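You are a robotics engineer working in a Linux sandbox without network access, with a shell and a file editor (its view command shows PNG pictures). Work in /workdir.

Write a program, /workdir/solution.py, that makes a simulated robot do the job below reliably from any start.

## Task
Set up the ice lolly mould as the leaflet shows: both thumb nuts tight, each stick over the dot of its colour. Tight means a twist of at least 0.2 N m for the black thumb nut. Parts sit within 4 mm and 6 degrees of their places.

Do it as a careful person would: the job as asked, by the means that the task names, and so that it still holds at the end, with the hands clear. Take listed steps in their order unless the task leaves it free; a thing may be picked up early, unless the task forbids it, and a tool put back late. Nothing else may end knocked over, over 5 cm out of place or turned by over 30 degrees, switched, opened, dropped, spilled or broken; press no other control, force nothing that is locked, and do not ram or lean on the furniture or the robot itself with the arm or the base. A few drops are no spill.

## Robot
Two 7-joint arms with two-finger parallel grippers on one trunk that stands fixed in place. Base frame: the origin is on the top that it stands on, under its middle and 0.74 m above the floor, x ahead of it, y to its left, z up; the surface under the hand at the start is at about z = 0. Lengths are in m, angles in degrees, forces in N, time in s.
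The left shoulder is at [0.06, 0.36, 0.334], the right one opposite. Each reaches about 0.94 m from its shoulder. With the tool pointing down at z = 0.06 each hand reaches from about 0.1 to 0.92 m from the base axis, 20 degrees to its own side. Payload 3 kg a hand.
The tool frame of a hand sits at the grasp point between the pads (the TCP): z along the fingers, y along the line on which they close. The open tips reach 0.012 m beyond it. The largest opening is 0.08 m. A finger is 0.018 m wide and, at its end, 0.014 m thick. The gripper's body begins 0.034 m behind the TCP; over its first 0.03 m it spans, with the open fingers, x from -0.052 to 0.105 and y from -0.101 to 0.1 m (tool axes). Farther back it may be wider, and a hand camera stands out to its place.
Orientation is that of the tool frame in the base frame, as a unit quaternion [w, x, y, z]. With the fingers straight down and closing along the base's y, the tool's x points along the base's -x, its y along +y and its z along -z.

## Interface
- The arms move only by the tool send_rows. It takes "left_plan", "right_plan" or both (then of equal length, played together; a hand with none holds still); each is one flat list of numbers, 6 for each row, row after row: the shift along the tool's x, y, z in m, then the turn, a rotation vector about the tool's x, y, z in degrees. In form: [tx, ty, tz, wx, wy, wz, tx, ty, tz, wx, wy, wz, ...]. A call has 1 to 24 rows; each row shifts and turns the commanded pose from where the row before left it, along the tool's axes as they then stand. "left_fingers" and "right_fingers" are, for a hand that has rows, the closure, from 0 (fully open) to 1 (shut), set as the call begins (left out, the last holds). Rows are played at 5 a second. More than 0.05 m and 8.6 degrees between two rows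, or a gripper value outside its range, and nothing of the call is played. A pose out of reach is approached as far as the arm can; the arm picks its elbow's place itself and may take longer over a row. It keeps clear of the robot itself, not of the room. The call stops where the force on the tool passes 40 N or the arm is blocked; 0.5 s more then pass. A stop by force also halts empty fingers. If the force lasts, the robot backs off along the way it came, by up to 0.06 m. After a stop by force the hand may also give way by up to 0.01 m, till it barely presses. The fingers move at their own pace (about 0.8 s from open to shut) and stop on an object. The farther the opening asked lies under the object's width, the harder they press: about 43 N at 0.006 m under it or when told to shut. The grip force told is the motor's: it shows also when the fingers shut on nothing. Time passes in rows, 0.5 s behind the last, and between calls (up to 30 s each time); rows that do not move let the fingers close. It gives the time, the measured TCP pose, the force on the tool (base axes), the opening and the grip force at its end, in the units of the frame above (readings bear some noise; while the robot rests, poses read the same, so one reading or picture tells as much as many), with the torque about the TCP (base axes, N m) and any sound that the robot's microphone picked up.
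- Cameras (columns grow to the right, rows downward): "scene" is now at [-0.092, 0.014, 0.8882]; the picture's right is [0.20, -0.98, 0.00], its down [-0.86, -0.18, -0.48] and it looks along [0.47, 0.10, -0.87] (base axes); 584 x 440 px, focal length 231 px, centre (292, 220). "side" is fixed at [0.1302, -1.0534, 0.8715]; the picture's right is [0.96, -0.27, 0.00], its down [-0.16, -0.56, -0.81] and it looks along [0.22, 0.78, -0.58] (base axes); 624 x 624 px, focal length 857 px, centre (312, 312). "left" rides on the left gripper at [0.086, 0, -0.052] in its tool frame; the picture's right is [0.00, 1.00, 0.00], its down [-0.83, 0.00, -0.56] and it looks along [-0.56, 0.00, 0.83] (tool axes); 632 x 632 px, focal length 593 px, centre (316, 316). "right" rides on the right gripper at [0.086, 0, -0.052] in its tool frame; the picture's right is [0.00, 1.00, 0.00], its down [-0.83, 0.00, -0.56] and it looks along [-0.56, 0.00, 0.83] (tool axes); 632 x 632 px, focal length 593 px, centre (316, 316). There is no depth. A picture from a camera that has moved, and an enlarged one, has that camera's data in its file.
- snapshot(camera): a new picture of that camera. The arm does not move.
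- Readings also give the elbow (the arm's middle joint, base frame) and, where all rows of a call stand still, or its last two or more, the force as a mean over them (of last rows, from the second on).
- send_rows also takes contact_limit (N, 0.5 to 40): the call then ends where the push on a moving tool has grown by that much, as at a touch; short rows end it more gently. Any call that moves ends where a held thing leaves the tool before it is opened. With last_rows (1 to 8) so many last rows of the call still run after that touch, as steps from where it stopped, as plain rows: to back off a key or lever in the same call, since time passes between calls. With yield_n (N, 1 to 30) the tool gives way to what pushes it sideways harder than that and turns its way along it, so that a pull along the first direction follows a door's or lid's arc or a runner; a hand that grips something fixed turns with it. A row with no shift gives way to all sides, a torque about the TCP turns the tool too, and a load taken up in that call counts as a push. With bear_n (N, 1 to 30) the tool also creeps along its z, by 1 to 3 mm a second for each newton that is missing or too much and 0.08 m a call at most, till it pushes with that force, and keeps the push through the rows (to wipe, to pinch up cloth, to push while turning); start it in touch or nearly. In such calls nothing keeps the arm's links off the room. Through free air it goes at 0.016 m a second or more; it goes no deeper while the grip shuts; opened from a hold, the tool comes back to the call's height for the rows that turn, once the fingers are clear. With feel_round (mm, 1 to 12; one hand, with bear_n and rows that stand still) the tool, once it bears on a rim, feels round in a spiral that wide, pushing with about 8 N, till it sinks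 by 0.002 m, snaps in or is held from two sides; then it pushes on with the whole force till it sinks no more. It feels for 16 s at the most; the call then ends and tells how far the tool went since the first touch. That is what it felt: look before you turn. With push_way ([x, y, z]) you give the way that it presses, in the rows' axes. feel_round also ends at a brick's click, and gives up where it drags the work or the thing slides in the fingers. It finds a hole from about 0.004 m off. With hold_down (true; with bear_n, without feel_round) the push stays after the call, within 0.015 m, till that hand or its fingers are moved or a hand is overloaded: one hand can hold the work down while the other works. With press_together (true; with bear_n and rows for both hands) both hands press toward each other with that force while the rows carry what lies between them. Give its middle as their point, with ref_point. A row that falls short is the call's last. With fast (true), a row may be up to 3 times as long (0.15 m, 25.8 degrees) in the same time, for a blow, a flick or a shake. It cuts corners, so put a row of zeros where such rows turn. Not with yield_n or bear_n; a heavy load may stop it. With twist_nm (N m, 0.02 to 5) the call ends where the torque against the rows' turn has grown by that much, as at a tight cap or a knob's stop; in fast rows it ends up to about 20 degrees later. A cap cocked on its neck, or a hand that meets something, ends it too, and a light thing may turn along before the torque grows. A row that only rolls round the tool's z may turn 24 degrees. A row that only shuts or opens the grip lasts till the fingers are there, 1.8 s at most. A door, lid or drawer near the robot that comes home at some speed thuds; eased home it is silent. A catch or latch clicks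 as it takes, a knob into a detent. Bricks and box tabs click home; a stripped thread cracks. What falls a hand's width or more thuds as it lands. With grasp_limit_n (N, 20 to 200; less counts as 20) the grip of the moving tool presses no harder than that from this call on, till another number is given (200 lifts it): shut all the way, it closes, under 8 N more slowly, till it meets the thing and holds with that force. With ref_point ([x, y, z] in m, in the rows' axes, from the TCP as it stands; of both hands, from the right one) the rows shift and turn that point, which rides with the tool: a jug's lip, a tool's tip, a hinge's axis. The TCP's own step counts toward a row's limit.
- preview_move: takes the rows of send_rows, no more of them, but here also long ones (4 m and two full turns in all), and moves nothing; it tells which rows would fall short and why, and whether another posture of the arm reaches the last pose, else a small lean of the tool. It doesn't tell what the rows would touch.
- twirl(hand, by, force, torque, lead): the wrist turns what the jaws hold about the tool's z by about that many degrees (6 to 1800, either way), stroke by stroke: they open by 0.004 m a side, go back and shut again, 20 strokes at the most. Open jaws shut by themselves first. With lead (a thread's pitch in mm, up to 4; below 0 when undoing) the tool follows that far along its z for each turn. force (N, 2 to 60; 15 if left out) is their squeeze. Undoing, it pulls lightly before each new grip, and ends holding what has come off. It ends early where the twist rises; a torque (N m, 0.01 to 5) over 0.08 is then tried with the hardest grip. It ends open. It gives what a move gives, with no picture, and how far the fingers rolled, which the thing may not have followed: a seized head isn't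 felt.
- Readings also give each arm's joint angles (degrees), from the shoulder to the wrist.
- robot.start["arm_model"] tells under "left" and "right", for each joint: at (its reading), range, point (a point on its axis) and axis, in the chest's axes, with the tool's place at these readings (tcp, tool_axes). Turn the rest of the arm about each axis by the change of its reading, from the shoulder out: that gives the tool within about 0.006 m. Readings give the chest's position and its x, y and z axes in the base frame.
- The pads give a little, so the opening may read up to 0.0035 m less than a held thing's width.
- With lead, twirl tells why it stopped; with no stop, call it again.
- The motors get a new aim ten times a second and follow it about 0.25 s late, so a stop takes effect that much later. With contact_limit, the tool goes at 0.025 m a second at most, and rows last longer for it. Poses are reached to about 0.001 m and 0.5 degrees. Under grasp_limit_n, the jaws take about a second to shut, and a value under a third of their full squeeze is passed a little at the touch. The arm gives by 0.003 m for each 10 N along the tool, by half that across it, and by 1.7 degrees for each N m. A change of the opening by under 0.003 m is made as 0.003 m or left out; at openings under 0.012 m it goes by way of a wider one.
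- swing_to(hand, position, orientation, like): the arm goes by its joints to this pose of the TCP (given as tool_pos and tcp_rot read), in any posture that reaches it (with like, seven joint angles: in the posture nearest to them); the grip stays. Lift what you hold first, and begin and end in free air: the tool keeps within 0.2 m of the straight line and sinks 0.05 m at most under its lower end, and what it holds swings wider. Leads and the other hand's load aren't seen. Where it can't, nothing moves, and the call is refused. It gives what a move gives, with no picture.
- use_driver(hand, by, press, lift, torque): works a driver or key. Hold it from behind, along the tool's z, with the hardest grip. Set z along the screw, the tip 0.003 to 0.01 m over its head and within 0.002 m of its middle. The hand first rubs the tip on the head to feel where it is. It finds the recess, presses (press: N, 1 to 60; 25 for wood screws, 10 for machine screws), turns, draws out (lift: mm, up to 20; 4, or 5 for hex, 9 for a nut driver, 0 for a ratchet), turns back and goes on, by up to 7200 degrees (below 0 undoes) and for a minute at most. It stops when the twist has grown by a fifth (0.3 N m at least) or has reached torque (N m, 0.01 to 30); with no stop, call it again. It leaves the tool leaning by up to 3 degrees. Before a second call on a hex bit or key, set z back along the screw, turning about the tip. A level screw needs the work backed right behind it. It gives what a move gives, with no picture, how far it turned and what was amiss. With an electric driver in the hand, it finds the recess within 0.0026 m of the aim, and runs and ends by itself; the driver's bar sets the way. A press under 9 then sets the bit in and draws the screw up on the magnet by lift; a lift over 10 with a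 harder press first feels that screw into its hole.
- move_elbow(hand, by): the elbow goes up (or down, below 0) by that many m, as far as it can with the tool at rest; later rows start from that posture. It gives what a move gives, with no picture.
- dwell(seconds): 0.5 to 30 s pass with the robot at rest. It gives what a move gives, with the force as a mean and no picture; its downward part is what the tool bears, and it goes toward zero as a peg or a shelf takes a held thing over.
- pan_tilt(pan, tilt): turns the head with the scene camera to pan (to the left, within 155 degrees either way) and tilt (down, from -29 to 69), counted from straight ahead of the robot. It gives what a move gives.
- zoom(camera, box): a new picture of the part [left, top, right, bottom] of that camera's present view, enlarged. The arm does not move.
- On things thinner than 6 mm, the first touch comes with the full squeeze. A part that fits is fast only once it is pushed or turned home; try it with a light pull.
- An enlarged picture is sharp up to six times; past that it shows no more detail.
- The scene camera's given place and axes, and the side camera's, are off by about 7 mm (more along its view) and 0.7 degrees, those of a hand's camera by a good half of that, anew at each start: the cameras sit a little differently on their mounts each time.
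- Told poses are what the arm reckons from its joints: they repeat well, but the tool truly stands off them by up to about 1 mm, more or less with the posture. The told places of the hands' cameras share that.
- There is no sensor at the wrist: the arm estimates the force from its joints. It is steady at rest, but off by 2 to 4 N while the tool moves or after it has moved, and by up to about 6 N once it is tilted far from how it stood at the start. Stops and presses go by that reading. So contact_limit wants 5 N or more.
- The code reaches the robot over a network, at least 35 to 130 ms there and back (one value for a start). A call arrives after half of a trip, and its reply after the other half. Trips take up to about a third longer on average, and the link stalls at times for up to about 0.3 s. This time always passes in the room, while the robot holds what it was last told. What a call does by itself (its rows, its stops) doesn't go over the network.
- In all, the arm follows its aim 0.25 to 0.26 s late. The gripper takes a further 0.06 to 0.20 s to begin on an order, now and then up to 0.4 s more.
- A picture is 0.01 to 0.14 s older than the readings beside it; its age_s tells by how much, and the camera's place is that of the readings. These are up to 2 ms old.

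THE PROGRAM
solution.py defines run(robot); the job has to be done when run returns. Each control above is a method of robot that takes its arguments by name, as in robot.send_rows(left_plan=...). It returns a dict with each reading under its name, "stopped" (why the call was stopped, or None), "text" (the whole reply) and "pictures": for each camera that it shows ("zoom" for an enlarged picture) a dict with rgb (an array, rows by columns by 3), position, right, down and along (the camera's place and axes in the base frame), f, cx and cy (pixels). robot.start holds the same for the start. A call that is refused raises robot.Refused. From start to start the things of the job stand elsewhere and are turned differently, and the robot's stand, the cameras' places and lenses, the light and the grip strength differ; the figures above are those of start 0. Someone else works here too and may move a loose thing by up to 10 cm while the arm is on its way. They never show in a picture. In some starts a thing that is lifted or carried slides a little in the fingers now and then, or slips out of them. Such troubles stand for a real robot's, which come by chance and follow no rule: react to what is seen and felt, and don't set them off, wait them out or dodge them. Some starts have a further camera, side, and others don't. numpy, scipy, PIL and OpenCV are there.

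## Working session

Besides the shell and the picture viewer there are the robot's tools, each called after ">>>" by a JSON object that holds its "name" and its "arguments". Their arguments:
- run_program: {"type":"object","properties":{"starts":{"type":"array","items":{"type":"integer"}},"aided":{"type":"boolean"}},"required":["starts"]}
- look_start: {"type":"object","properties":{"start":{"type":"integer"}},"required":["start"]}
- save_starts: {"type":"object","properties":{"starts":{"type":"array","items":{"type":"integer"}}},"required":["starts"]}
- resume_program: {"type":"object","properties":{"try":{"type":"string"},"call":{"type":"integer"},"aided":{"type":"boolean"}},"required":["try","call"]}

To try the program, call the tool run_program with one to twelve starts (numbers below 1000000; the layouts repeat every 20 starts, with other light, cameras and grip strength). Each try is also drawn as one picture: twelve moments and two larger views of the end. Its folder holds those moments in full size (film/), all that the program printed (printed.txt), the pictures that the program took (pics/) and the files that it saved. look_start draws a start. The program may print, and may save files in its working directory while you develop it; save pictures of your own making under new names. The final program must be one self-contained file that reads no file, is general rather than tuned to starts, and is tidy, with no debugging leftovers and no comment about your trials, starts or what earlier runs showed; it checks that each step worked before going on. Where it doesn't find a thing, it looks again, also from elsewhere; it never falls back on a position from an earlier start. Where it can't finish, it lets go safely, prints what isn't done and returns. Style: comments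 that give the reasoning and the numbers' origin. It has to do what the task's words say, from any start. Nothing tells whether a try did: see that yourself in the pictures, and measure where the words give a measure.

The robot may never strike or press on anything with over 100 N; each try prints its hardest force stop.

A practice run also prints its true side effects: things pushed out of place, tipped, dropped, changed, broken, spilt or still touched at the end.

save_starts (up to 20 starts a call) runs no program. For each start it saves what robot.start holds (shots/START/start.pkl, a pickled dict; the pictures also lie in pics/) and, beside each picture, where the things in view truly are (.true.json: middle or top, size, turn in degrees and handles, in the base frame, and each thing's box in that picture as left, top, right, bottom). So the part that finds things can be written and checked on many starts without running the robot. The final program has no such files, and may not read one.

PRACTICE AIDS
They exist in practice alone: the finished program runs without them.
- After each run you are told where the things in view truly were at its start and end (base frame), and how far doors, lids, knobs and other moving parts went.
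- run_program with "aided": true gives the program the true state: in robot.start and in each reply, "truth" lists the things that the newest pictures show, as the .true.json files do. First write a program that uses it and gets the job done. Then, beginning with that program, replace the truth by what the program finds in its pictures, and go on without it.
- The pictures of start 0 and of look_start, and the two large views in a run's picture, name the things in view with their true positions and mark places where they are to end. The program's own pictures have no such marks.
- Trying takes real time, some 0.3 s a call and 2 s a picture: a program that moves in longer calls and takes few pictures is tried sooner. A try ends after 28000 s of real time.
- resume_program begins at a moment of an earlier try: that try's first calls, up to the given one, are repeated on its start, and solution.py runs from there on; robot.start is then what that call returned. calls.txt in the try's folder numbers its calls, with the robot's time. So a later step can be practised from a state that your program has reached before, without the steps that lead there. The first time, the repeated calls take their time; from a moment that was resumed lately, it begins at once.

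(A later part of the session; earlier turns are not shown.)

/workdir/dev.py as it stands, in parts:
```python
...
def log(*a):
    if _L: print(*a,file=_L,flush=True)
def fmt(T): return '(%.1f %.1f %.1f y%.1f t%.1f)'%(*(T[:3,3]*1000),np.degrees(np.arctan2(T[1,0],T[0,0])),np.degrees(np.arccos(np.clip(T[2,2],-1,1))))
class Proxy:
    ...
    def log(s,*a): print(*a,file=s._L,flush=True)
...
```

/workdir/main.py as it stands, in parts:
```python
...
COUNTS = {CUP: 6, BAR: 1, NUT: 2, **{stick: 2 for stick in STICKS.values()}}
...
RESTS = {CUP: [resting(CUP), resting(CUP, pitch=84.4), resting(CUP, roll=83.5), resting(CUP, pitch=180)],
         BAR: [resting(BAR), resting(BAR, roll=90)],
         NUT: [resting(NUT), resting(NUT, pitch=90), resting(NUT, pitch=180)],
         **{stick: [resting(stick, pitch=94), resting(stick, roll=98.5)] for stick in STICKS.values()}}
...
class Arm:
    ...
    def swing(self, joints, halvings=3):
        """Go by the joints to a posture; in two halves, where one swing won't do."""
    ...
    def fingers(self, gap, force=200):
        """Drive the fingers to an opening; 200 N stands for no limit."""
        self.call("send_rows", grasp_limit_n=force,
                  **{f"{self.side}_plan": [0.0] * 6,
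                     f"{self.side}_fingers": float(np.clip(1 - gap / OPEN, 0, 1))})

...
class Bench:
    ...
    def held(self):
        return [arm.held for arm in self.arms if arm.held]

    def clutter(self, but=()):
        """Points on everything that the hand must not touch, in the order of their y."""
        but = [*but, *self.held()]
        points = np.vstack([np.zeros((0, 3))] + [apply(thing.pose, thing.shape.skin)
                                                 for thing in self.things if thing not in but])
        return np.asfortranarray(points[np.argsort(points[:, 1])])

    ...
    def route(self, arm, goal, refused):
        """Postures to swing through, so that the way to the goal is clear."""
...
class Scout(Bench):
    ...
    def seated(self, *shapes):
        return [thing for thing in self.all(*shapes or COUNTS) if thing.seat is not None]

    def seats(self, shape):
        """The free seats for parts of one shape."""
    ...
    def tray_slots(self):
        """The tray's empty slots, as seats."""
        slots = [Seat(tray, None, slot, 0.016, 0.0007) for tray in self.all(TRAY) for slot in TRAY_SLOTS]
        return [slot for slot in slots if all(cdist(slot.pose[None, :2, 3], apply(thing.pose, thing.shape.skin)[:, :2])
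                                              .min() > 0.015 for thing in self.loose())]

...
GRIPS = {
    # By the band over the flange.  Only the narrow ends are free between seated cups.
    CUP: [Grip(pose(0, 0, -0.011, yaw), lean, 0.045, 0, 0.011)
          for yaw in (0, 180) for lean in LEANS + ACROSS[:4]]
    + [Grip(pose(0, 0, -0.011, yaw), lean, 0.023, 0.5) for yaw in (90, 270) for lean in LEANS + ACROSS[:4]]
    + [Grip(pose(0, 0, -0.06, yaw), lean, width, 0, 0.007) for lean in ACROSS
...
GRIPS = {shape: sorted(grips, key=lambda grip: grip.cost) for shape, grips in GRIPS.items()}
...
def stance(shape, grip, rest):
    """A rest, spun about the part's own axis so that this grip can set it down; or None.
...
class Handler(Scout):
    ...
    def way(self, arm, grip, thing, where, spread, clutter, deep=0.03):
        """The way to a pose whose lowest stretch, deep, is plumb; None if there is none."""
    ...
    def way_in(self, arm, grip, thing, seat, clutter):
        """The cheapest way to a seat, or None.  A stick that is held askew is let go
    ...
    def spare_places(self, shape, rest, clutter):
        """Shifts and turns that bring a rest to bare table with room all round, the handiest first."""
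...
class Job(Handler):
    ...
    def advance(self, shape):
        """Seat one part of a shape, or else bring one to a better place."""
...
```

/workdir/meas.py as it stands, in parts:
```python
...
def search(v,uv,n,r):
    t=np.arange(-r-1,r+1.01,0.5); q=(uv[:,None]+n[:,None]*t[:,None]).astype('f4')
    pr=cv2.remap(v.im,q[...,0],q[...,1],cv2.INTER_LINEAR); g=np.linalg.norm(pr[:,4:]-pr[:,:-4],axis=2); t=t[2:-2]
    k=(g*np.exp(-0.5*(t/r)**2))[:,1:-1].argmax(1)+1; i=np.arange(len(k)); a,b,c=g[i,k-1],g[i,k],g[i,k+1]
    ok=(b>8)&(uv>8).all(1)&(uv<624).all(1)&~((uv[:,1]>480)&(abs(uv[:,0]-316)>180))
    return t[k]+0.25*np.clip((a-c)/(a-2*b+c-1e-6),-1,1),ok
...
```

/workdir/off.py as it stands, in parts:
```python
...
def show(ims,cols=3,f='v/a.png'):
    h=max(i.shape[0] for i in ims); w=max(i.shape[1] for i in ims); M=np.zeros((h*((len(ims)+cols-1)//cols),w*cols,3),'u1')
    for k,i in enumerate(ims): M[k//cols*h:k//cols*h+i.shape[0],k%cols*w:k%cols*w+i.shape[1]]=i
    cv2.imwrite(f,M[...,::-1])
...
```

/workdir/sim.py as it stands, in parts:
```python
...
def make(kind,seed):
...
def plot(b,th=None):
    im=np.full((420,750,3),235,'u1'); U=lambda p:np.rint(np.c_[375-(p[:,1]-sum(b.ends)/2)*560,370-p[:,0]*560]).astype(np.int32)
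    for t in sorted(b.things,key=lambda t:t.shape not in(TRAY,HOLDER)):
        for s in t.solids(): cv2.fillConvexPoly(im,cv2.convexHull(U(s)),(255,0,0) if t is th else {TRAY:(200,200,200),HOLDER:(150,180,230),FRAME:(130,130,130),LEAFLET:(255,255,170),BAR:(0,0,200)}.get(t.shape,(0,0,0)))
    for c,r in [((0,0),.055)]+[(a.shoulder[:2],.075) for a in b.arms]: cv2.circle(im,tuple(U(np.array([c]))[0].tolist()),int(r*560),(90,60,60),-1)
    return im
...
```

```bash
cd /workdir && export OMP_NUM_THREADS=1 && python3 - <<'EOF'
from t14 import *
b,th=make('stick',37); b.advance(th.shape)
cl=b.clutter(but=[th])
for s in [*b.seats(th.shape),*b.tray_slots()]: print(s.index,fmt(s.pose),[(a.side[0],g.lean) for a in b.arms for g in GRIPS[th.shape] if stance(th.shape,g,RESTS[th.shape][0]) is not None and b.way_in(a,g,th,s,cl)])
print([(g.lean,g.width) for g in GRIPS[th.shape] if g.cost<12 and stance(th.shape,g,RESTS[th.shape][0]) is not None][::2])
P=list(b.spare_places(th.shape,RESTS[th.shape][0],cl)); print(len(P))
im=plot(b,th); U=lambda p:np.rint(np.c_[375-(p[:,1]-sum(b.ends)/2)*560,370-p[:,0]*560]).astype(np.int32)
for u in U(np.array([p[:3,3] for p in P])): cv2.circle(im,tuple(u.tolist()),2,(0,160,0),-1)
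show([im],1)
EOF
```

```text
0 (220.0 219.0 141.0 y0.0 t0.0) []
None (285.6 -34.1 106.0 y-67.0 t0.0) []
None (359.2 -2.9 106.0 y-67.0 t0.0) []
[(-45, 0.013), (-50, 0.013), (-60, 0.013), (70, 0.013), (70, 0.0095), (70, 0.0095), (70, 0.013), (70, 0.0095), (70, 0.0095), (90, 0.013), (90, 0.0095), (90, 0.0095), (90, 0.013), (90, 0.0095), (90, 0.0095), (110, 0.013), (110, 0.0095), (110, 0.0095), (110, 0.013), (110, 0.0095), (110, 0.0095), (130, 0.0095), (130, 0.0095)]
194
```

View /workdir/v/a.png

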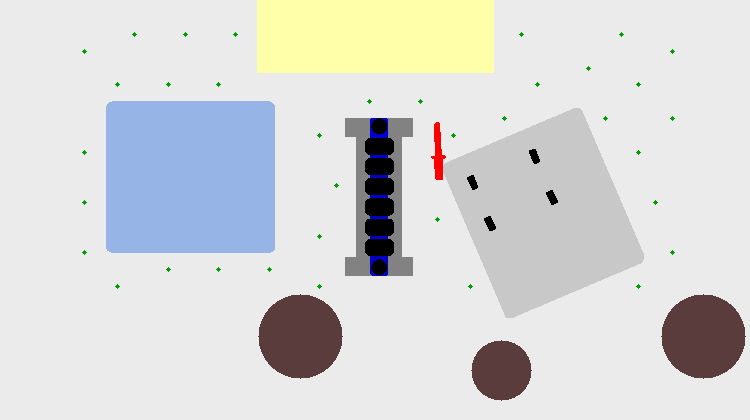

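```bash
cd /workdir && export OMP_NUM_THREADS=1 && cat > sol_drop.py <<'EOF'
# practice harness: lets chosen parts fall on the way, to exercise the recovery
import sys,traceback,os
os.environ['OMP_NUM_THREADS']='1'
sys.path.insert(0,'/workdir')
import main,dev,numpy as np,re
PLAN={100:'cns',101:'nsc',102:'csn',104:'bn',106:'ssn',107:'ccn',109:'nss'}
def run(robot):
    m=re.search(r'start(\d+)',os.getcwd()); start=int(m[1]) if m else None
    rng=np.random.default_rng(int(1e6*abs(robot.start['left_tool_pos'][0]+robot.start['right_tool_pos'][2]))+int(np.asarray(robot.start['pictures']['scene']['rgb']).sum())%1000)
    robot=dev.Proxy(robot); todo=list(PLAN.get(start,'')) if start is not None else list(rng.choice(list('cns'),2,False))
    dev.log('CWD',os.getcwd(),todo)
    insert=main.Job.insert
    def drop(self,seat,way):
        arm=way.arm; k=arm.held.shape.name.split()[-1][0]
        left=sum(main.COUNTS[s]-len(self.seated(s)) for s in main.COUNTS if s.name.split()[-1][0]==k)
        if k in todo and rng.uniform()<todo.count(k)/left:
            todo.remove(k); route=self.route(arm,way.joints,[])
            if route:
                q=arm.joints+rng.uniform(.15,.9)*(route[0]-arm.joints)
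                try: arm.swing(q)
                except main.Refusal: pass
                dev.log('INJECT',k,dev.fmt(arm.tool)); print('INJECT',k)
                arm.fingers(arm.gap+.012); arm.fingers(0)
        insert(self,seat,way)
    main.Job.insert=drop
    try: main.run(robot)
    except Exception: dev.log('CRASH',traceback.format_exc()); print(traceback.format_exc()[-400:])
EOF
cp sol_drop.py solution.py; sed -i 's/^LIMIT=.*/LIMIT=2800/' dev.py; cp -r src src_029
mkdir -p bg && cp main.py sim.py t4.py off.py dev.py bg/ && (nohup nice -n 19 sh -c 'python3 bg/sim.py cup 0 80 > sim_cup.txt; python3 bg/sim.py stick 0 80 > sim_stick.txt; python3 bg/sim.py nut 0 40 > sim_nut.txt' > /dev/null 2>&1 &)
```

```text
(no output)
```

>>> {"name": "run_program", "arguments": {"starts": [83,85,92,99,43,100,101,102,104,106,107,109], "aided": true}}

```text
start 83: the program ran to its end; ended at 1530 s after 718 calls; force stops 2, the hardest at 40 N; side effects: none; picture: runs/029_start83/film.png
truly, at the start (base frame, m): lolly mould frame middle [0.22, 0.016, 0.056], turned 16.0 degrees; lolly mould cup middle [0.33, 0.531, 0.041], turned 74.0 degrees; lolly stick middle [0.335, -0.237, 0.055], turned -84.0 degrees; lolly mould cup middle [0.285, 0.33, 0.045], turned -90.0 degrees; lolly stick middle [0.408, -0.169, 0.055], turned -84.0 degrees; lolly mould cup middle [0.438, -0.046, 0.041], turned -154.0 degrees; lolly stick middle [0.341, -0.296, 0.055], turned -84.0 degrees; lolly mould cup middle [0.224, 0.158, 0.041], turned -101.0 degrees; lolly stick middle [0.415, -0.228, 0.055], turned -84.0 degrees; lolly mould cup middle [0.405, 0.33, 0.045], turned -90.0 degrees; lolly stick middle [0.421, -0.288, 0.055], turned -84.0 degrees; lolly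 mould cup middle [0.458, 0.023, 0.041], turned -110.0 degrees; lolly stick middle [0.329, -0.177, 0.055], turned -84.0 degrees; stick guide bar middle [0.328, -0.361, 0.034], turned 6.0 degrees; black thumb nut middle [0.226, -0.201, 0.028], turned -84.0 degrees; black thumb nut middle [0.234, -0.28, 0.028], turned -84.0 degrees
truly, at the end (base frame, m): lolly mould frame middle [0.22, 0.016, 0.056], turned 16.0 degrees; lolly mould cup middle [0.168, 0.001, 0.05], turned -164.0 degrees; lolly stick middle [0.335, -0.237, 0.055], turned -84.0 degrees; lolly mould cup middle [0.204, 0.011, 0.05], turned 16.0 degrees; lolly stick middle [0.408, -0.169, 0.055], turned -84.0 degrees; lolly mould cup middle [0.307, 0.041, 0.05], turned -164.0 degrees; lolly stick middle [0.341, -0.296, 0.055], turned -84.0 degrees; lolly mould cup middle [0.347, 0.127, 0.017], turned -103.0 degrees; lolly stick middle [0.415, -0.228, 0.055], turned -84.0 degrees; lolly mould cup middle [0.272, 0.031, 0.05], turned 16.0 degrees; lolly stick middle [0.421, -0.288, 0.055], turned -84.0 degrees; lolly mould cup middle [0.238, 0.021, 0.05], turned 16.0 degrees; lolly stick middle [0.329, -0.177, 0.055], turned -84.0 degrees; stick guide bar middle [0.328, -0.361, 0.034], turned 6.0 degrees; black thumb nut middle [0.226, -0.201, 0.028], turned -84.0 degrees; black thumb nut middle [0.234, -0.28, 0.028], turned -84.0 degrees
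Trouble: the left arm fell short: stopped in row 12 (left hand): the force on the tool passed its limit at 40 N (the readings are from after the stop); the commanded pose is now the measured one.
Trouble: the cup slipped out of the fingers.
Trouble: the left arm fell short: stopped in row 12 (left hand): the force on the tool passed its limit at 40 N (the readings are from after the stop); the commanded pose is now the measured one.
Trouble: the cup slipped out of the fingers.
Trouble: the cup slipped out of the fingers.
Trouble: the cup slipped out of the fingers.
Trouble: the cup slipped out of the fingers.
Trouble: the cup slipped out of the fingers.
Trouble: the cup is not where it was.
Trouble: the cup slipped out of the fingers.
Trouble: the cup is not where it was.
Not done: a cup is not in its place; a guide bar is not in its place; a thumb nut is not in its place; a thumb nut is not in its place; a pink stick is not in its place; a pink stick is not in its place; a yellow stick is not in its place; a yellow stick is not in its place; a green stick is not in its place; a green stick is not in its place.

start 85: the program ran to its end; ended at 1622 s after 840 calls; force stops 0; side effects: none; picture: runs/029_start85/film.png
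truly, at the start (base frame, m): lolly mould frame middle [0.201, 0.149, 0.056], turned -172.0 degrees; lolly mould cup middle [0.263, 0.37, 0.041], turned 160.0 degrees; lolly stick middle [0.312, -0.087, 0.055], turned -89.0 degrees; lolly mould cup middle [0.307, 0.528, 0.045], turned -90.0 degrees; lolly stick middle [0.391, -0.025, 0.055], turned -89.0 degrees; lolly mould cup middle [0.466, 0.212, 0.041], turned -124.0 degrees; lolly stick middle [0.314, -0.147, 0.055], turned -89.0 degrees; lolly mould cup middle [0.154, 0.486, 0.041], turned 105.0 degrees; lolly stick middle [0.392, -0.085, 0.055], turned -89.0 degrees; lolly mould cup middle [0.356, 0.332, 0.041], turned -120.0 degrees; lolly stick middle [0.394, -0.145, 0.055], turned -89.0 degrees; lolly mould cup middle [0.321, 0.687, 0.041], turned -168.0 degrees; lolly stick middle [0.311, -0.027, 0.055], turned -89.0 degrees; stick guide bar middle [0.295, -0.21, 0.034], turned 1.0 degrees; black thumb nut middle [0.207, -0.042, 0.028], turned -89.0 degrees; black thumb nut middle [0.208, -0.122, 0.028], turned -89.0 degrees
truly, at the end (base frame, m): lolly mould frame middle [0.201, 0.146, 0.056], turned -173.0 degrees; lolly mould cup middle [0.148, 0.139, 0.05], turned -173.0 degrees; lolly stick middle [0.291, 0.156, 0.09], turned 6.0 degrees; lolly mould cup middle [0.254, 0.153, 0.05], turned -173.0 degrees; lolly stick middle [0.112, 0.134, 0.09], turned 6.0 degrees; lolly mould cup middle [0.219, 0.149, 0.05], turned -173.0 degrees; lolly stick middle [0.147, 0.138, 0.09], turned -173.0 degrees; lolly mould cup middle [0.111, 0.135, 0.05], turned 8.0 degrees; lolly stick middle [0.183, 0.143, 0.09], turned -174.0 degrees; lolly mould cup middle [0.183, 0.143, 0.05], turned 7.0 degrees;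 lolly stick middle [0.219, 0.147, 0.09], turned 7.0 degrees; lolly mould cup middle [0.29, 0.157, 0.05], turned 8.0 degrees; lolly stick middle [0.255, 0.152, 0.09], turned 6.0 degrees; stick guide bar middle [0.201, 0.145, 0.095], turned 7.0 degrees; black thumb nut middle [0.326, 0.162, 0.107], turned -158.0 degrees; black thumb nut middle [0.076, 0.13, 0.107], turned 142.0 degrees
/workdir/main.py:495: RuntimeWarning: invalid value encountered in scalar divide
  after.match = [round(float((np.roll(second, -k, 0) * pattern).sum() / (pattern ** 2).sum()), 2) for k in (-2, 0, 2)]  #DEV
Trouble: the thumb nut has slid in the fingers.
Trouble: the pink stick slipped out of the fingers.
The mould is set up, and both nuts are tight.

start 92: the program ran to its end; ended at 1843 s after 948 calls; force stops 0; side effects: none; picture: runs/029_start92/film.png
truly, at the start (base frame, m): lolly mould frame middle [0.347, 0.206, 0.056], turned -90.0 degrees; lolly mould cup middle [0.181, 0.43, 0.041], turned 171.0 degrees; lolly stick middle [0.284, -0.088, 0.055], turned -98.0 degrees; lolly mould cup middle [0.285, 0.53, 0.045], turned -90.0 degrees; lolly stick middle [0.371, -0.039, 0.055], turned -98.0 degrees; lolly mould cup middle [0.225, 0.198, 0.041], turned -171.0 degrees; lolly stick middle [0.275, -0.147, 0.055], turned -98.0 degrees; lolly mould cup middle [0.15, 0.696, 0.041], turned -93.0 degrees; lolly stick middle [0.363, -0.099, 0.055], turned -98.0 degrees; lolly mould cup middle [0.35, 0.734, 0.041], turned -82.0 degrees; lolly stick middle [0.354, -0.158, 0.055], turned -98.0 degrees; lolly mould cup middle [0.457, 0.085, 0.041], turned 139.0 degrees; lolly stick middle [0.292, -0.028, 0.055], turned -98.0 degrees; stick guide bar middle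 [0.247, -0.206, 0.034], turned -8.0 degrees; black thumb nut middle [0.186, -0.026, 0.028], turned -98.0 degrees; black thumb nut middle [0.175, -0.105, 0.028], turned -98.0 degrees
truly, at the end (base frame, m): lolly mould frame middle [0.347, 0.206, 0.056], turned -90.0 degrees; lolly mould cup middle [0.347, 0.26, 0.05], turned 90.0 degrees; lolly stick middle [0.296, -0.127, 0.055], turned -109.0 degrees; lolly mould cup middle [0.348, 0.188, 0.05], turned 90.0 degrees; lolly stick middle [0.391, -0.096, 0.055], turned -109.0 degrees; lolly mould cup middle [0.348, 0.224, 0.05], turned -90.0 degrees; lolly stick middle [0.277, -0.184, 0.055], turned -109.0 degrees; lolly mould cup middle [0.347, 0.116, 0.05], turned 90.0 degrees; lolly stick middle [0.371, -0.153, 0.055], turned -109.0 degrees; lolly mould cup middle [0.347, 0.152, 0.05], turned -90.0 degrees; lolly stick middle [0.352, -0.21, 0.055], turned -109.0 degrees; lolly mould cup middle [0.347, 0.296, 0.05], turned -90.0 degrees; lolly stick middle [0.315, -0.07, 0.055], turned -109.0 degrees; stick guide bar middle [0.348, 0.206, 0.095], turned 90.0 degrees; black thumb nut middle [0.365, 0.038, 0.008], turned -42.0 degrees; black thumb nut middle [0.347, 0.08, 0.107], turned -110.0 degrees
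Trouble: the cup slipped out of the fingers.
/workdir/main.py:495: RuntimeWarning: invalid value encountered in scalar divide
  after.match = [round(float((np.roll(second, -k, 0) * pattern).sum() / (pattern ** 2).sum()), 2) for k in (-2, 0, 2)]  #DEV
Trouble: the thumb nut has slid in the fingers.
Trouble: the thumb nut slipped out of the fingers.
Trouble: the thumb nut is not where it was.
Trouble: the thumb nut is not where it was.
Trouble: the thumb nut is not where it was.
Trouble: the thumb nut is not where it was.
Trouble: no loose thumb nut was found.
Trouble: the thumb nut slipped out of the fingers.
Not done: a thumb nut is not in its place; a pink stick is not in its place; a pink stick is not in its place; a yellow stick is not in its place; a yellow stick is not in its place; a green stick is not in its place; a green stick is not in its place.

start 99: the program ran to its end; ended at 1330 s after 726 calls; force stops 1, the hardest at 40 N; side effects: none; picture: runs/029_start99/film.png
truly, at the start (base frame, m): lolly mould frame middle [0.272, 0.221, 0.056], turned -143.0 degrees; lolly mould cup middle [0.494, 0.693, 0.041], turned -138.0 degrees; lolly stick middle [0.307, -0.073, 0.055], turned -66.0 degrees; lolly mould cup middle [0.235, 0.716, 0.041], turned 173.0 degrees; lolly stick middle [0.355, 0.015, 0.055], turned -66.0 degrees; lolly stick middle [0.331, -0.128, 0.055], turned -66.0 degrees; lolly mould cup middle [0.412, 0.705, 0.041], turned 6.0 degrees; lolly stick middle [0.379, -0.04, 0.055], turned -66.0 degrees; lolly mould cup middle [0.405, 0.53, 0.045], turned -90.0 degrees; lolly stick middle [0.404, -0.094, 0.055], turned -66.0 degrees; lolly mould cup middle [0.472, 0.289, 0.041], turned 92.0 degrees; lolly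 stick middle [0.282, -0.018, 0.055], turned -66.0 degrees; stick guide bar middle [0.339, -0.193, 0.034], turned 24.0 degrees; black thumb nut middle [0.192, -0.073, 0.028], turned -66.0 degrees; black thumb nut middle [0.225, -0.146, 0.028], turned -66.0 degrees; mould cup board middle [0.345, 0.53, 0.01], turned -90.0 degrees
truly, at the end (base frame, m): lolly mould frame middle [0.271, 0.22, 0.056], turned -143.0 degrees; lolly mould cup middle [0.343, 0.274, 0.05], turned -143.0 degrees; lolly stick middle [0.257, 0.21, 0.09], turned 37.0 degrees; lolly mould cup middle [0.257, 0.209, 0.05], turned 37.0 degrees; lolly stick middle [0.199, 0.166, 0.09], turned 37.0 degrees; lolly mould cup middle [0.228, 0.189, 0.05], turned -143.0 degrees; lolly stick middle [0.286, 0.231, 0.09], turned 37.0 degrees; lolly mould cup middle [0.314, 0.253, 0.05], turned 37.0 degrees; lolly stick middle [0.343, 0.274, 0.09], turned 37.0 degrees; lolly mould cup middle [0.285, 0.231, 0.05], turned -143.0 degrees; lolly stick middle [0.228, 0.188, 0.09], turned 37.0 degrees; lolly mould cup middle [0.199, 0.166, 0.05], turned -144.0 degrees; lolly stick middle [0.315, 0.253, 0.09], turned 37.0 degrees; stick guide bar middle [0.271, 0.221, 0.095], turned 37.0 degrees; black thumb nut middle [0.17, 0.145, 0.107], turned 159.0 degrees; black thumb nut middle [0.372, 0.296, 0.107], turned 17.0 degrees
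/workdir/main.py:495: RuntimeWarning: invalid value encountered in scalar divide
  after.match = [round(float((np.roll(second, -k, 0) * pattern).sum() / (pattern ** 2).sum()), 2) for k in (-2, 0, 2)]  #DEV
Trouble: the right arm fell short: stopped in row 3 (right hand): the force on the tool passed its limit at 40 N (the readings are from after the stop); the commanded pose is now the measured one.
The mould is set up, and both nuts are tight.

start 43: the program ran to its end; ended at 2117 s after 1150 calls; force stops 1, the hardest at 40 N; side effects: lm stick4 is still touched; picture: runs/029_start43/film.png
truly, at the start (base frame, m): lolly mould frame middle [0.22, 0.016, 0.056], turned 16.0 degrees; lolly mould cup middle [0.33, 0.531, 0.041], turned 74.0 degrees; lolly stick middle [0.335, -0.237, 0.055], turned -84.0 degrees; lolly mould cup middle [0.285, 0.33, 0.045], turned -90.0 degrees; lolly stick middle [0.408, -0.169, 0.055], turned -84.0 degrees; lolly mould cup middle [0.438, -0.046, 0.041], turned -154.0 degrees; lolly stick middle [0.341, -0.296, 0.055], turned -84.0 degrees; lolly mould cup middle [0.224, 0.158, 0.041], turned -101.0 degrees; lolly stick middle [0.415, -0.228, 0.055], turned -84.0 degrees; lolly mould cup middle [0.405, 0.33, 0.045], turned -90.0 degrees; lolly stick middle [0.421, -0.288, 0.055], turned -84.0 degrees; lolly mould cup middle [0.458, 0.023, 0.041], turned -110.0 degrees; lolly stick middle [0.329, -0.177, 0.055], turned -84.0 degrees; stick guide bar middle [0.328, -0.361, 0.034], turned 6.0 degrees; black thumb nut middle [0.226, -0.201, 0.028], turned -84.0 degrees; black thumb nut middle [0.234, -0.28, 0.028], turned -84.0 degrees
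truly, at the end (base frame, m): lolly mould frame middle [0.219, 0.016, 0.056], turned 16.0 degrees; lolly mould cup middle [0.133, -0.008, 0.05], turned 16.0 degrees; lolly stick middle [0.133, -0.008, 0.09], turned 16.0 degrees; lolly mould cup middle [0.202, 0.011, 0.05], turned 16.0 degrees; lolly stick middle [0.168, 0.002, 0.09], turned 16.0 degrees; lolly mould cup middle [0.272, 0.031, 0.05], turned -164.0 degrees; lolly stick middle [0.271, 0.032, 0.09], turned -164.0 degrees; lolly mould cup middle [0.237, 0.021, 0.05], turned 16.0 degrees; lolly stick middle [0.237, 0.022, 0.09], turned 16.0 degrees; lolly mould cup middle [0.167, 0.001, 0.05], turned 17.0 degrees; lolly stick middle [0.601, -0.301, 0.024], turned 31.0 degrees; lolly mould cup middle [0.306, 0.041, 0.05], turned -164.0 degrees; lolly stick middle [0.307, 0.042, 0.09], turned -164.0 degrees; stick guide bar middle [0.219, 0.017, 0.095], turned -164.0 degrees; black thumb nut middle [0.098, -0.019, 0.107], turned -151.0 degrees; black thumb nut middle [0.34, 0.051, 0.107], turned 37.0 degrees
Trouble: the cup slipped out of the fingers.
/workdir/main.py:495: RuntimeWarning: invalid value encountered in scalar divide
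  after.match = [round(float((np.roll(second, -k, 0) * pattern).sum() / (pattern ** 2).sum()), 2) for k in (-2, 0, 2)]  #DEV
Trouble: the thumb nut slipped out of the fingers.
Trouble: the yellow stick slipped out of the fingers.
Trouble: the yellow stick is not where it was.
Trouble: the green stick slipped out of the fingers.
Trouble: the tray is not where it was.
Trouble: the tray is not where it was.
Trouble: the tray is not where it was.
Trouble: the tray is not where it was.
Trouble: the tray is not where it was.
Trouble: the tray is not where it was.
Trouble: the tray is not where it was.
Not done: a green stick is not in its place.

start 100: the program ran to its end; ended at 2346 s after 1298 calls; force stops 0; side effects: none; picture: runs/029_start100/film.png
truly, at the start (base frame, m): lolly mould frame middle [0.291, 0.13, 0.056], turned -90.0 degrees; lolly mould cup middle [0.406, 0.235, 0.041], turned -138.0 degrees; lolly stick middle [0.317, -0.189, 0.055], turned -76.0 degrees; lolly mould cup middle [0.184, 0.13, 0.041], turned -27.0 degrees; lolly stick middle [0.38, -0.112, 0.055], turned -76.0 degrees; lolly mould cup middle [0.47, 0.14, 0.041], turned -50.0 degrees; lolly stick middle [0.331, -0.248, 0.055], turned -76.0 degrees; lolly mould cup middle [0.232, 0.587, 0.041], turned -52.0 degrees; lolly stick middle [0.394, -0.17, 0.055], turned -76.0 degrees; lolly mould cup middle [0.149, 0.223, 0.041], turned 168.0 degrees; lolly stick middle [0.409, -0.228, 0.055], turned -76.0 degrees; lolly mould cup middle [0.531, 0.546, 0.041], turned 179.0 degrees; lolly stick middle [0.302, -0.131, 0.055], turned -76.0 degrees; stick guide bar middle [0.327, -0.313, 0.034], turned 14.0 degrees; black thumb nut middle [0.203, -0.169, 0.028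], turned -76.0 degrees; black thumb nut middle [0.223, -0.247, 0.028], turned -76.0 degrees
truly, at the end (base frame, m): lolly mould frame middle [0.289, 0.13, 0.056], turned -91.0 degrees; lolly mould cup middle [0.288, 0.148, 0.05], turned -91.0 degrees; lolly stick middle [0.289, 0.112, 0.09], turned -91.0 degrees; lolly mould cup middle [0.288, 0.039, 0.05], turned -90.0 degrees; lolly stick middle [0.29, 0.183, 0.09], turned 89.0 degrees; lolly mould cup middle [0.289, 0.184, 0.05], turned -90.0 degrees; lolly stick middle [0.289, 0.076, 0.09], turned 89.0 degrees; lolly mould cup middle [0.288, 0.076, 0.05], turned 89.0 degrees; lolly stick middle [0.29, 0.22, 0.09], turned -91.0 degrees; lolly mould cup middle [0.289, 0.22, 0.05], turned 90.0 degrees; lolly stick middle [0.288, 0.147, 0.09], turned -91.0 degrees; lolly mould cup middle [0.288, 0.111, 0.05], turned -90.0 degrees; lolly stick middle [0.288, 0.04, 0.09], turned 89.0 degrees; stick guide bar middle [0.289, 0.129, 0.095], turned 89.0 degrees; black thumb nut middle [0.29, 0.256, 0.107], turned 36.0 degrees; black thumb nut middle [0.288, 0.004, 0.107], turned -131.0 degrees
INJECT c
Trouble: the cup slipped out of the fingers.
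/workdir/main.py:495: RuntimeWarning: invalid value encountered in scalar divide
  after.match = [round(float((np.roll(second, -k, 0) * pattern).sum() / (pattern ** 2).sum()), 2) for k in (-2, 0, 2)]  #DEV
Trouble: the thumb nut is not where it was.
INJECT n
Trouble: the thumb nut slipped out of the fingers.
Trouble: the thumb nut is not where it was.
Trouble: the thumb nut is not where it was.
Trouble: the thumb nut is not where it was.
Trouble: the thumb nut is not where it was.
Trouble: the thumb nut is not where it was.
INJECT s
Trouble: the pink stick slipped out of the fingers.
The mould is set up, and both nuts are tight.

start 101: the program ran to its end; ended at 1433 s after 750 calls; force stops 0; side effects: lm nut0 on the floor; picture: runs/029_start101/film.png
truly, at the start (base frame, m): lolly mould frame middle [0.281, -0.211, 0.056], turned -88.0 degrees; lolly mould cup middle [0.122, -0.101, 0.041], turned 158.0 degrees; lolly stick middle [0.34, -0.493, 0.055], turned -78.0 degrees; lolly mould cup middle [0.127, 0.231, 0.041], turned -61.0 degrees; lolly stick middle [0.407, -0.419, 0.055], turned -78.0 degrees; lolly mould cup middle [0.407, -0.252, 0.041], turned 86.0 degrees; lolly stick middle [0.352, -0.552, 0.055], turned -78.0 degrees; lolly mould cup middle [0.524, 0.299, 0.041], turned 100.0 degrees; lolly stick middle [0.419, -0.477, 0.055], turned -78.0 degrees; lolly mould cup middle [0.141, 0.056, 0.041], turned -129.0 degrees; lolly stick middle [0.431, -0.536, 0.055], turned -78.0 degrees; lolly mould cup middle [0.312, 0.335, 0.041], turned 28.0 degrees; lolly stick middle [0.328, -0.435, 0.055], turned -78.0 degrees; stick guide bar middle [0.345, -0.618, 0.034], turned 12.0 degrees; black thumb nut middle [0.228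, -0.468, 0.028], turned -78.0 degrees; black thumb nut middle [0.244, -0.547, 0.028], turned -78.0 degrees
truly, at the end (base frame, m): lolly mould frame middle [0.281, -0.211, 0.056], turned -88.0 degrees; lolly mould cup middle [0.282, -0.265, 0.05], turned -89.0 degrees; lolly stick middle [0.34, -0.494, 0.055], turned -78.0 degrees; lolly mould cup middle [0.279, -0.157, 0.05], turned 92.0 degrees; lolly stick middle [0.407, -0.419, 0.055], turned -78.0 degrees; lolly mould cup middle [0.281, -0.229, 0.05], turned 91.0 degrees; lolly stick middle [0.352, -0.552, 0.055], turned -78.0 degrees; lolly mould cup middle [0.28, -0.192, 0.05], turned 92.0 degrees; lolly stick middle [0.419, -0.478, 0.055], turned -78.0 degrees; lolly mould cup middle [0.283, -0.301, 0.05], turned -88.0 degrees; lolly stick middle [0.431, -0.536, 0.055], turned -78.0 degrees; lolly mould cup middle [0.278, -0.121, 0.05], turned -87.0 degrees; lolly stick middle [0.328, -0.435, 0.055], turned -78.0 degrees; stick guide bar middle [0.281, -0.211, 0.095], turned 92.0 degrees; black thumb nut middle [-0.255, -0.234, -0.727], turned 69.0 degrees; black thumb nut middle [0.284, -0.337, 0.107], turned 22.0 degrees
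INJECT c
Trouble: the cup slipped out of the fingers.
/workdir/main.py:495: RuntimeWarning: invalid value encountered in scalar divide
  after.match = [round(float((np.roll(second, -k, 0) * pattern).sum() / (pattern ** 2).sum()), 2) for k in (-2, 0, 2)]  #DEV
INJECT n
Trouble: the thumb nut slipped out of the fingers.
Trouble: no loose thumb nut was found.
Trouble: no loose thumb nut was found.
Trouble: no loose thumb nut was found.
Trouble: no loose thumb nut was found.
Trouble: no loose thumb nut was found.
Trouble: no loose thumb nut was found.
Trouble: no loose thumb nut was found.
Not done: a thumb nut is not in its place; a pink stick is not in its place; a pink stick is not in its place; a yellow stick is not in its place; a yellow stick is not in its place; a green stick is not in its place; a green stick is not in its place.

start 102: the program ran to its end; ended at 1614 s after 942 calls; force stops 0; side effects: none; picture: runs/029_start102/film.png
truly, at the start (base frame, m): lolly mould frame middle [0.315, 0.151, 0.056], turned 5.0 degrees; lolly mould cup middle [0.475, 0.329, 0.041], turned 24.0 degrees; lolly stick middle [0.325, -0.098, 0.055], turned -105.0 degrees; lolly mould cup middle [0.285, 0.53, 0.045], turned -90.0 degrees; lolly stick middle [0.418, -0.06, 0.055], turned -105.0 degrees; lolly mould cup middle [0.286, 0.317, 0.041], turned -90.0 degrees; lolly stick middle [0.31, -0.156, 0.055], turned -105.0 degrees; lolly mould cup middle [0.339, 0.727, 0.041], turned -13.0 degrees; lolly stick middle [0.402, -0.118, 0.055], turned -105.0 degrees; lolly mould cup middle [0.485, 0.726, 0.041], turned 163.0 degrees; lolly stick middle [0.387, -0.176, 0.055], turned -105.0 degrees; lolly mould cup middle [0.513, 0.503, 0.041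], turned 158.0 degrees; lolly stick middle [0.341, -0.04, 0.055], turned -105.0 degrees; stick guide bar middle [0.274, -0.211, 0.034], turned -15.0 degrees; black thumb nut middle [0.236, -0.025, 0.028], turned -105.0 degrees; black thumb nut middle [0.215, -0.102, 0.028], turned -105.0 degrees
truly, at the end (base frame, m): lolly mould frame middle [0.315, 0.151, 0.056], turned 5.0 degrees; lolly mould cup middle [0.368, 0.156, 0.05], turned -174.0 degrees; lolly stick middle [0.225, 0.142, 0.09], turned 5.0 degrees; lolly mould cup middle [0.297, 0.149, 0.05], turned -175.0 degrees; lolly stick middle [0.404, 0.16, 0.09], turned -175.0 degrees; lolly mould cup middle [0.261, 0.146, 0.05], turned 5.0 degrees; lolly stick middle [0.296, 0.15, 0.09], turned -175.0 degrees; lolly mould cup middle [0.333, 0.153, 0.05], turned 5.0 degrees; lolly stick middle [0.332, 0.153, 0.09], turned 5.0 degrees; lolly mould cup middle [0.404, 0.159, 0.05], turned 5.0 degrees; lolly stick middle [0.369, 0.156, 0.09], turned -175.0 degrees; lolly mould cup middle [0.225, 0.143, 0.05], turned -175.0 degrees; lolly stick middle [0.261, 0.146, 0.09], turned 5.0 degrees; stick guide bar middle [0.314, 0.151, 0.095], turned -175.0 degrees; black thumb nut middle [0.44, 0.163, 0.107], turned 41.0 degrees; black thumb nut middle [0.189, 0.139, 0.107], turned -51.0 degrees
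INJECT c
Trouble: the cup slipped out of the fingers.
INJECT n
Trouble: the thumb nut slipped out of the fingers.
INJECT s
Trouble: the green stick slipped out of the fingers.
The mould is set up, and both nuts are tight.

start 104: the program ran to its end; ended at 1604 s after 953 calls; force stops 0; side effects: none; picture: runs/029_start104/film.png
truly, at the start (base frame, m): lolly mould frame middle [0.254, -0.137, 0.056], turned -7.0 degrees; lolly mould cup middle [0.435, 0.319, 0.041], turned -103.0 degrees; lolly stick middle [0.348, -0.403, 0.055], turned -111.0 degrees; lolly mould cup middle [0.175, 0.055, 0.041], turned -91.0 degrees; lolly stick middle [0.444, -0.375, 0.055], turned -111.0 degrees; lolly mould cup middle [0.103, -0.014, 0.041], turned -86.0 degrees; lolly stick middle [0.327, -0.46, 0.055], turned -111.0 degrees; lolly mould cup middle [0.333, 0.35, 0.041], turned -166.0 degrees; lolly stick middle [0.423, -0.431, 0.055], turned -111.0 degrees; lolly mould cup middle [0.405, 0.13, 0.045], turned -90.0 degrees; lolly stick middle [0.402, -0.488, 0.055], turned -111.0 degrees; lolly mould cup middle [0.459, -0.13, 0.041], turned -97.0 degrees; lolly stick middle [0.369, -0.347, 0.055], turned -111.0 degrees; stick guide bar middle [0.286, -0.511, 0.034], turned -21.0 degrees; black thumb nut middle [0.266, -0.322, 0.028], turned -111.0 degrees; black thumb nut middle [0.238, -0.397, 0.028], turned -111.0 degrees
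truly, at the end (base frame, m): lolly mould frame middle [0.253, -0.134, 0.056], turned -8.0 degrees; lolly mould cup middle [0.235, -0.132, 0.05], turned 172.0 degrees; lolly stick middle [0.164, -0.12, 0.09], turned -10.0 degrees; lolly mould cup middle [0.306, -0.142, 0.05], turned 172.0 degrees; lolly stick middle [0.342, -0.148, 0.09], turned 172.0 degrees; lolly mould cup middle [0.164, -0.121, 0.05], turned -8.0 degrees; lolly stick middle [0.235, -0.132, 0.09], turned -9.0 degrees; lolly mould cup middle [0.342, -0.147, 0.05], turned 172.0 degrees; lolly stick middle [0.27, -0.137, 0.09], turned -9.0 degrees; lolly mould cup middle [0.272, -0.137, 0.05], turned 172.0 degrees; lolly stick middle [0.306, -0.143, 0.09], turned -9.0 degrees; lolly mould cup middle [0.2, -0.127, 0.05], turned -9.0 degrees; lolly stick middle [0.199, -0.125, 0.09], turned 172.0 degrees; stick guide bar middle [0.253, -0.134, 0.095], turned 171.0 degrees; black thumb nut middle [0.378, -0.153, 0.107], turned -90.0 degrees; black thumb nut middle [0.129, -0.116, 0.107], turned -83.0 degrees
INJECT b
Trouble: the guide bar slipped out of the fingers.
/workdir/main.py:495: RuntimeWarning: invalid value encountered in scalar divide
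  after.match = [round(float((np.roll(second, -k, 0) * pattern).sum() / (pattern ** 2).sum()), 2) for k in (-2, 0, 2)]  #DEV
INJECT n
Trouble: the thumb nut slipped out of the fingers.
Trouble: the green stick slipped out of the fingers.
The mould is set up, and both nuts are tight.

start 106: the program ran to its end; ended at 1418 s after 765 calls; force stops 0; side effects: none; picture: runs/029_start106/film.png
truly, at the start (base frame, m): lolly mould frame middle [0.35, 0.23, 0.056], turned -90.0 degrees; lolly mould cup middle [0.528, 0.547, 0.041], turned -78.0 degrees; lolly stick middle [0.331, -0.063, 0.055], turned -100.0 degrees; lolly mould cup middle [0.399, 0.74, 0.041], turned -69.0 degrees; lolly stick middle [0.42, -0.017, 0.055], turned -100.0 degrees; lolly mould cup middle [0.18, 0.453, 0.041], turned 145.0 degrees; lolly stick middle [0.321, -0.122, 0.055], turned -100.0 degrees; lolly mould cup middle [0.153, 0.69, 0.041], turned -56.0 degrees; lolly stick middle [0.41, -0.076, 0.055], turned -100.0 degrees; lolly mould cup middle [0.222, 0.2, 0.041], turned 46.0 degrees; lolly stick middle [0.4, -0.135, 0.055], turned -100.0 degrees; lolly mould cup middle [0.477, 0.202, 0.041], turned -22.0 degrees; lolly stick middle [0.341, -0.004, 0.055], turned -100.0 degrees; stick guide bar middle [0.291, -0.18, 0.034], turned -10.0 degrees; black thumb nut middle [0.236, 0.002, 0.028], turned -100.0 degrees; black thumb nut middle [0.222, -0.077, 0.028], turned -100.0 degrees
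truly, at the end (base frame, m): lolly mould frame middle [0.35, 0.229, 0.056], turned -90.0 degrees; lolly mould cup middle [0.349, 0.139, 0.05], turned 89.0 degrees; lolly stick middle [0.331, -0.063, 0.055], turned -100.0 degrees; lolly mould cup middle [0.35, 0.175, 0.05], turned -90.0 degrees; lolly stick middle [0.42, -0.017, 0.055], turned -100.0 degrees; lolly mould cup middle [0.35, 0.319, 0.05], turned 90.0 degrees; lolly stick middle [0.321, -0.122, 0.055], turned -100.0 degrees; lolly mould cup middle [0.35, 0.212, 0.05], turned 90.0 degrees; lolly stick middle [0.41, -0.076, 0.055], turned -100.0 degrees; lolly mould cup middle [0.35, 0.247, 0.05], turned 89.0 degrees; lolly stick middle [0.4, -0.136, 0.055], turned -100.0 degrees; lolly mould cup middle [0.35, 0.283, 0.05], turned -91.0 degrees; lolly stick middle [0.571, -0.11, 0.014], turned 180.0 degrees; stick guide bar middle [0.35, 0.229, 0.095], turned 90.0 degrees; black thumb nut middle [0.298, 0.067, 0.008], turned -76.0 degrees; black thumb nut middle [0.349, 0.103, 0.107], turned 37.0 degrees
/workdir/main.py:495: RuntimeWarning: invalid value encountered in scalar divide
  after.match = [round(float((np.roll(second, -k, 0) * pattern).sum() / (pattern ** 2).sum()), 2) for k in (-2, 0, 2)]  #DEV
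INJECT n
Trouble: the thumb nut slipped out of the fingers.
Trouble: the yellow stick is not where it was.
Trouble: the thumb nut is not where it was.
Trouble: the thumb nut is not where it was.
Trouble: the thumb nut is not where it was.
Trouble: the thumb nut is not where it was.
Trouble: the thumb nut is not where it was.
Trouble: the thumb nut is not where it was.
Not done: a thumb nut is not in its place; a pink stick is not in its place; a pink stick is not in its place; a yellow stick is not in its place; a yellow stick is not in its place; a green stick is not in its place; a green stick is not in its place.

start 107: the program ran to its end; ended at 829 s after 428 calls; force stops 0; side effects: none; picture: runs/029_start107/film.png
truly, at the start (base frame, m): lolly mould frame middle [0.297, 0.0, 0.056], turned -93.0 degrees; lolly mould cup middle [0.15, 0.147, 0.041], turned -176.0 degrees; lolly stick middle [0.37, -0.268, 0.055], turned -89.0 degrees; lolly mould cup middle [0.16, 0.046, 0.041], turned -25.0 degrees; lolly stick middle [0.449, -0.207, 0.055], turned -89.0 degrees; lolly mould cup middle [0.472, 0.004, 0.041], turned -3.0 degrees; lolly stick middle [0.371, -0.328, 0.055], turned -89.0 degrees; lolly mould cup middle [0.468, 0.522, 0.041], turned 36.0 degrees; lolly stick middle [0.45, -0.267, 0.055], turned -89.0 degrees; lolly mould cup middle [0.509, 0.289, 0.041], turned -169.0 degrees; lolly stick middle [0.451, -0.327, 0.055], turned -89.0 degrees; lolly mould cup middle [0.441, -0.072, 0.041], turned 7.0 degrees; lolly stick middle [0.369, -0.208, 0.055], turned -89.0 degrees; stick guide bar middle [0.352, -0.391, 0.034], turned 1.0 degrees; black thumb nut middle [0.265, -0.222, 0.028], turned -89.0 degrees;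 black thumb nut middle [0.266, -0.302, 0.028], turned -89.0 degrees
truly, at the end (base frame, m): lolly mould frame middle [0.297, 0.0, 0.056], turned -93.0 degrees; lolly mould cup middle [0.303, 0.09, 0.05], turned -93.0 degrees; lolly stick middle [0.37, -0.268, 0.055], turned -89.0 degrees; lolly mould cup middle [0.169, -0.168, 0.041], turned -8.0 degrees; lolly stick middle [0.449, -0.207, 0.055], turned -89.0 degrees; lolly mould cup middle [0.295, -0.018, 0.05], turned -93.0 degrees; lolly stick middle [0.371, -0.328, 0.055], turned -89.0 degrees; lolly mould cup middle [0.3, 0.053, 0.05], turned -93.0 degrees; lolly stick middle [0.45, -0.267, 0.055], turned -89.0 degrees; lolly mould cup middle [0.291, -0.09, 0.05], turned 86.0 degrees; lolly stick middle [0.451, -0.327, 0.055], turned -89.0 degrees; lolly mould cup middle [0.297, 0.018, 0.05], turned -93.0 degrees; lolly stick middle [0.369, -0.208, 0.055], turned -89.0 degrees; stick guide bar middle [0.352, -0.391, 0.034], turned 1.0 degrees; black thumb nut middle [0.265, -0.222, 0.028], turned -89.0 degrees; black thumb nut middle [0.266, -0.302, 0.028], turned -89.0 degrees
INJECT c
Trouble: the cup slipped out of the fingers.
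Trouble: no hand gets at the cup.
Trouble: no hand gets at the cup.
Trouble: the cup is not where it was.
Trouble: no hand gets at the cup.
Trouble: no hand gets at the cup.
Trouble: no hand gets at the cup.
Trouble: no hand gets at the cup.
Trouble: no hand gets at the cup.
Not done: a cup is not in its place; a guide bar is not in its place; a thumb nut is not in its place; a thumb nut is not in its place; a pink stick is not in its place; a pink stick is not in its place; a yellow stick is not in its place; a yellow stick is not in its place; a green stick is not in its place; a green stick is not in its place.

start 109: the program ran to its end; ended at 1717 s after 1021 calls; force stops 0; side effects: none; picture: runs/029_start109/film.png
truly, at the start (base frame, m): lolly mould frame middle [0.268, -0.126, 0.056], turned -179.0 degrees; lolly mould cup middle [0.168, 0.021, 0.041], turned -75.0 degrees; lolly stick middle [0.346, -0.405, 0.055], turned -106.0 degrees; lolly mould cup middle [0.398, -0.001, 0.041], turned 162.0 degrees; lolly stick middle [0.44, -0.37, 0.055], turned -106.0 degrees; lolly mould cup middle [0.182, 0.206, 0.041], turned 3.0 degrees; lolly stick middle [0.329, -0.462, 0.055], turned -106.0 degrees; lolly mould cup middle [0.537, 0.409, 0.041], turned -3.0 degrees; lolly stick middle [0.423, -0.427, 0.055], turned -106.0 degrees; lolly mould cup middle [0.272, 0.02, 0.041], turned 89.0 degrees; lolly stick middle [0.406, -0.485, 0.055], turned -106.0 degrees; lolly mould cup middle [0.469, -0.05, 0.041], turned -5.0 degrees; lolly stick middle [0.363, -0.347, 0.055], turned -106.0 degrees; stick guide bar middle [0.293, -0.517, 0.034], turned -16.0 degrees; black thumb nut middle [0.259, -0.33, 0.028], turned -106.0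 degrees; black thumb nut middle [0.236, -0.407, 0.028], turned -106.0 degrees
truly, at the end (base frame, m): lolly mould frame middle [0.267, -0.125, 0.056], turned -180.0 degrees; lolly mould cup middle [0.177, -0.126, 0.05], turned 0.0 degrees; lolly stick middle [0.249, -0.126, 0.09], turned 0.0 degrees; lolly mould cup middle [0.213, -0.126, 0.05], turned -180.0 degrees; lolly stick middle [0.239, -0.01, 0.006], turned -150.0 degrees; lolly mould cup middle [0.321, -0.125, 0.05], turned 1.0 degrees; lolly stick middle [0.329, -0.463, 0.055], turned -106.0 degrees; lolly mould cup middle [0.285, -0.125, 0.05], turned 1.0 degrees; lolly stick middle [0.358, -0.125, 0.09], turned 0.0 degrees; lolly mould cup middle [0.25, -0.125, 0.05], turned 1.0 degrees; lolly stick middle [0.406, -0.485, 0.055], turned -106.0 degrees; lolly mould cup middle [0.357, -0.124, 0.05], turned -180.0 degrees; lolly stick middle [0.321, -0.124, 0.09], turned -179.0 degrees; stick guide bar middle [0.268, -0.125, 0.095], turned 0.0 degrees; black thumb nut middle [0.141, -0.126, 0.107], turned -99.0 degrees; black thumb nut middle [0.393, -0.124, 0.107], turned 134.0 degrees
/workdir/main.py:495: RuntimeWarning: invalid value encountered in scalar divide
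  after.match = [round(float((np.roll(second, -k, 0) * pattern).sum() / (pattern ** 2).sum()), 2) for k in (-2, 0, 2)]  #DEV
INJECT n
Trouble: the thumb nut slipped out of the fingers.
INJECT s
Trouble: the yellow stick slipped out of the fingers.
INJECT s
Trouble: the yellow stick slipped out of the fingers.
Trouble: the tray is not where it was.
Trouble: the tray is not where it was.
Trouble: the tray is not where it was.
Trouble: the tray is not where it was.
Trouble: the tray is not where it was.
Trouble: the tray is not where it was.
Trouble: the tray is not where it was.
Not done: a yellow stick is not in its place; a green stick is not in its place; a green stick is not in its place.
```

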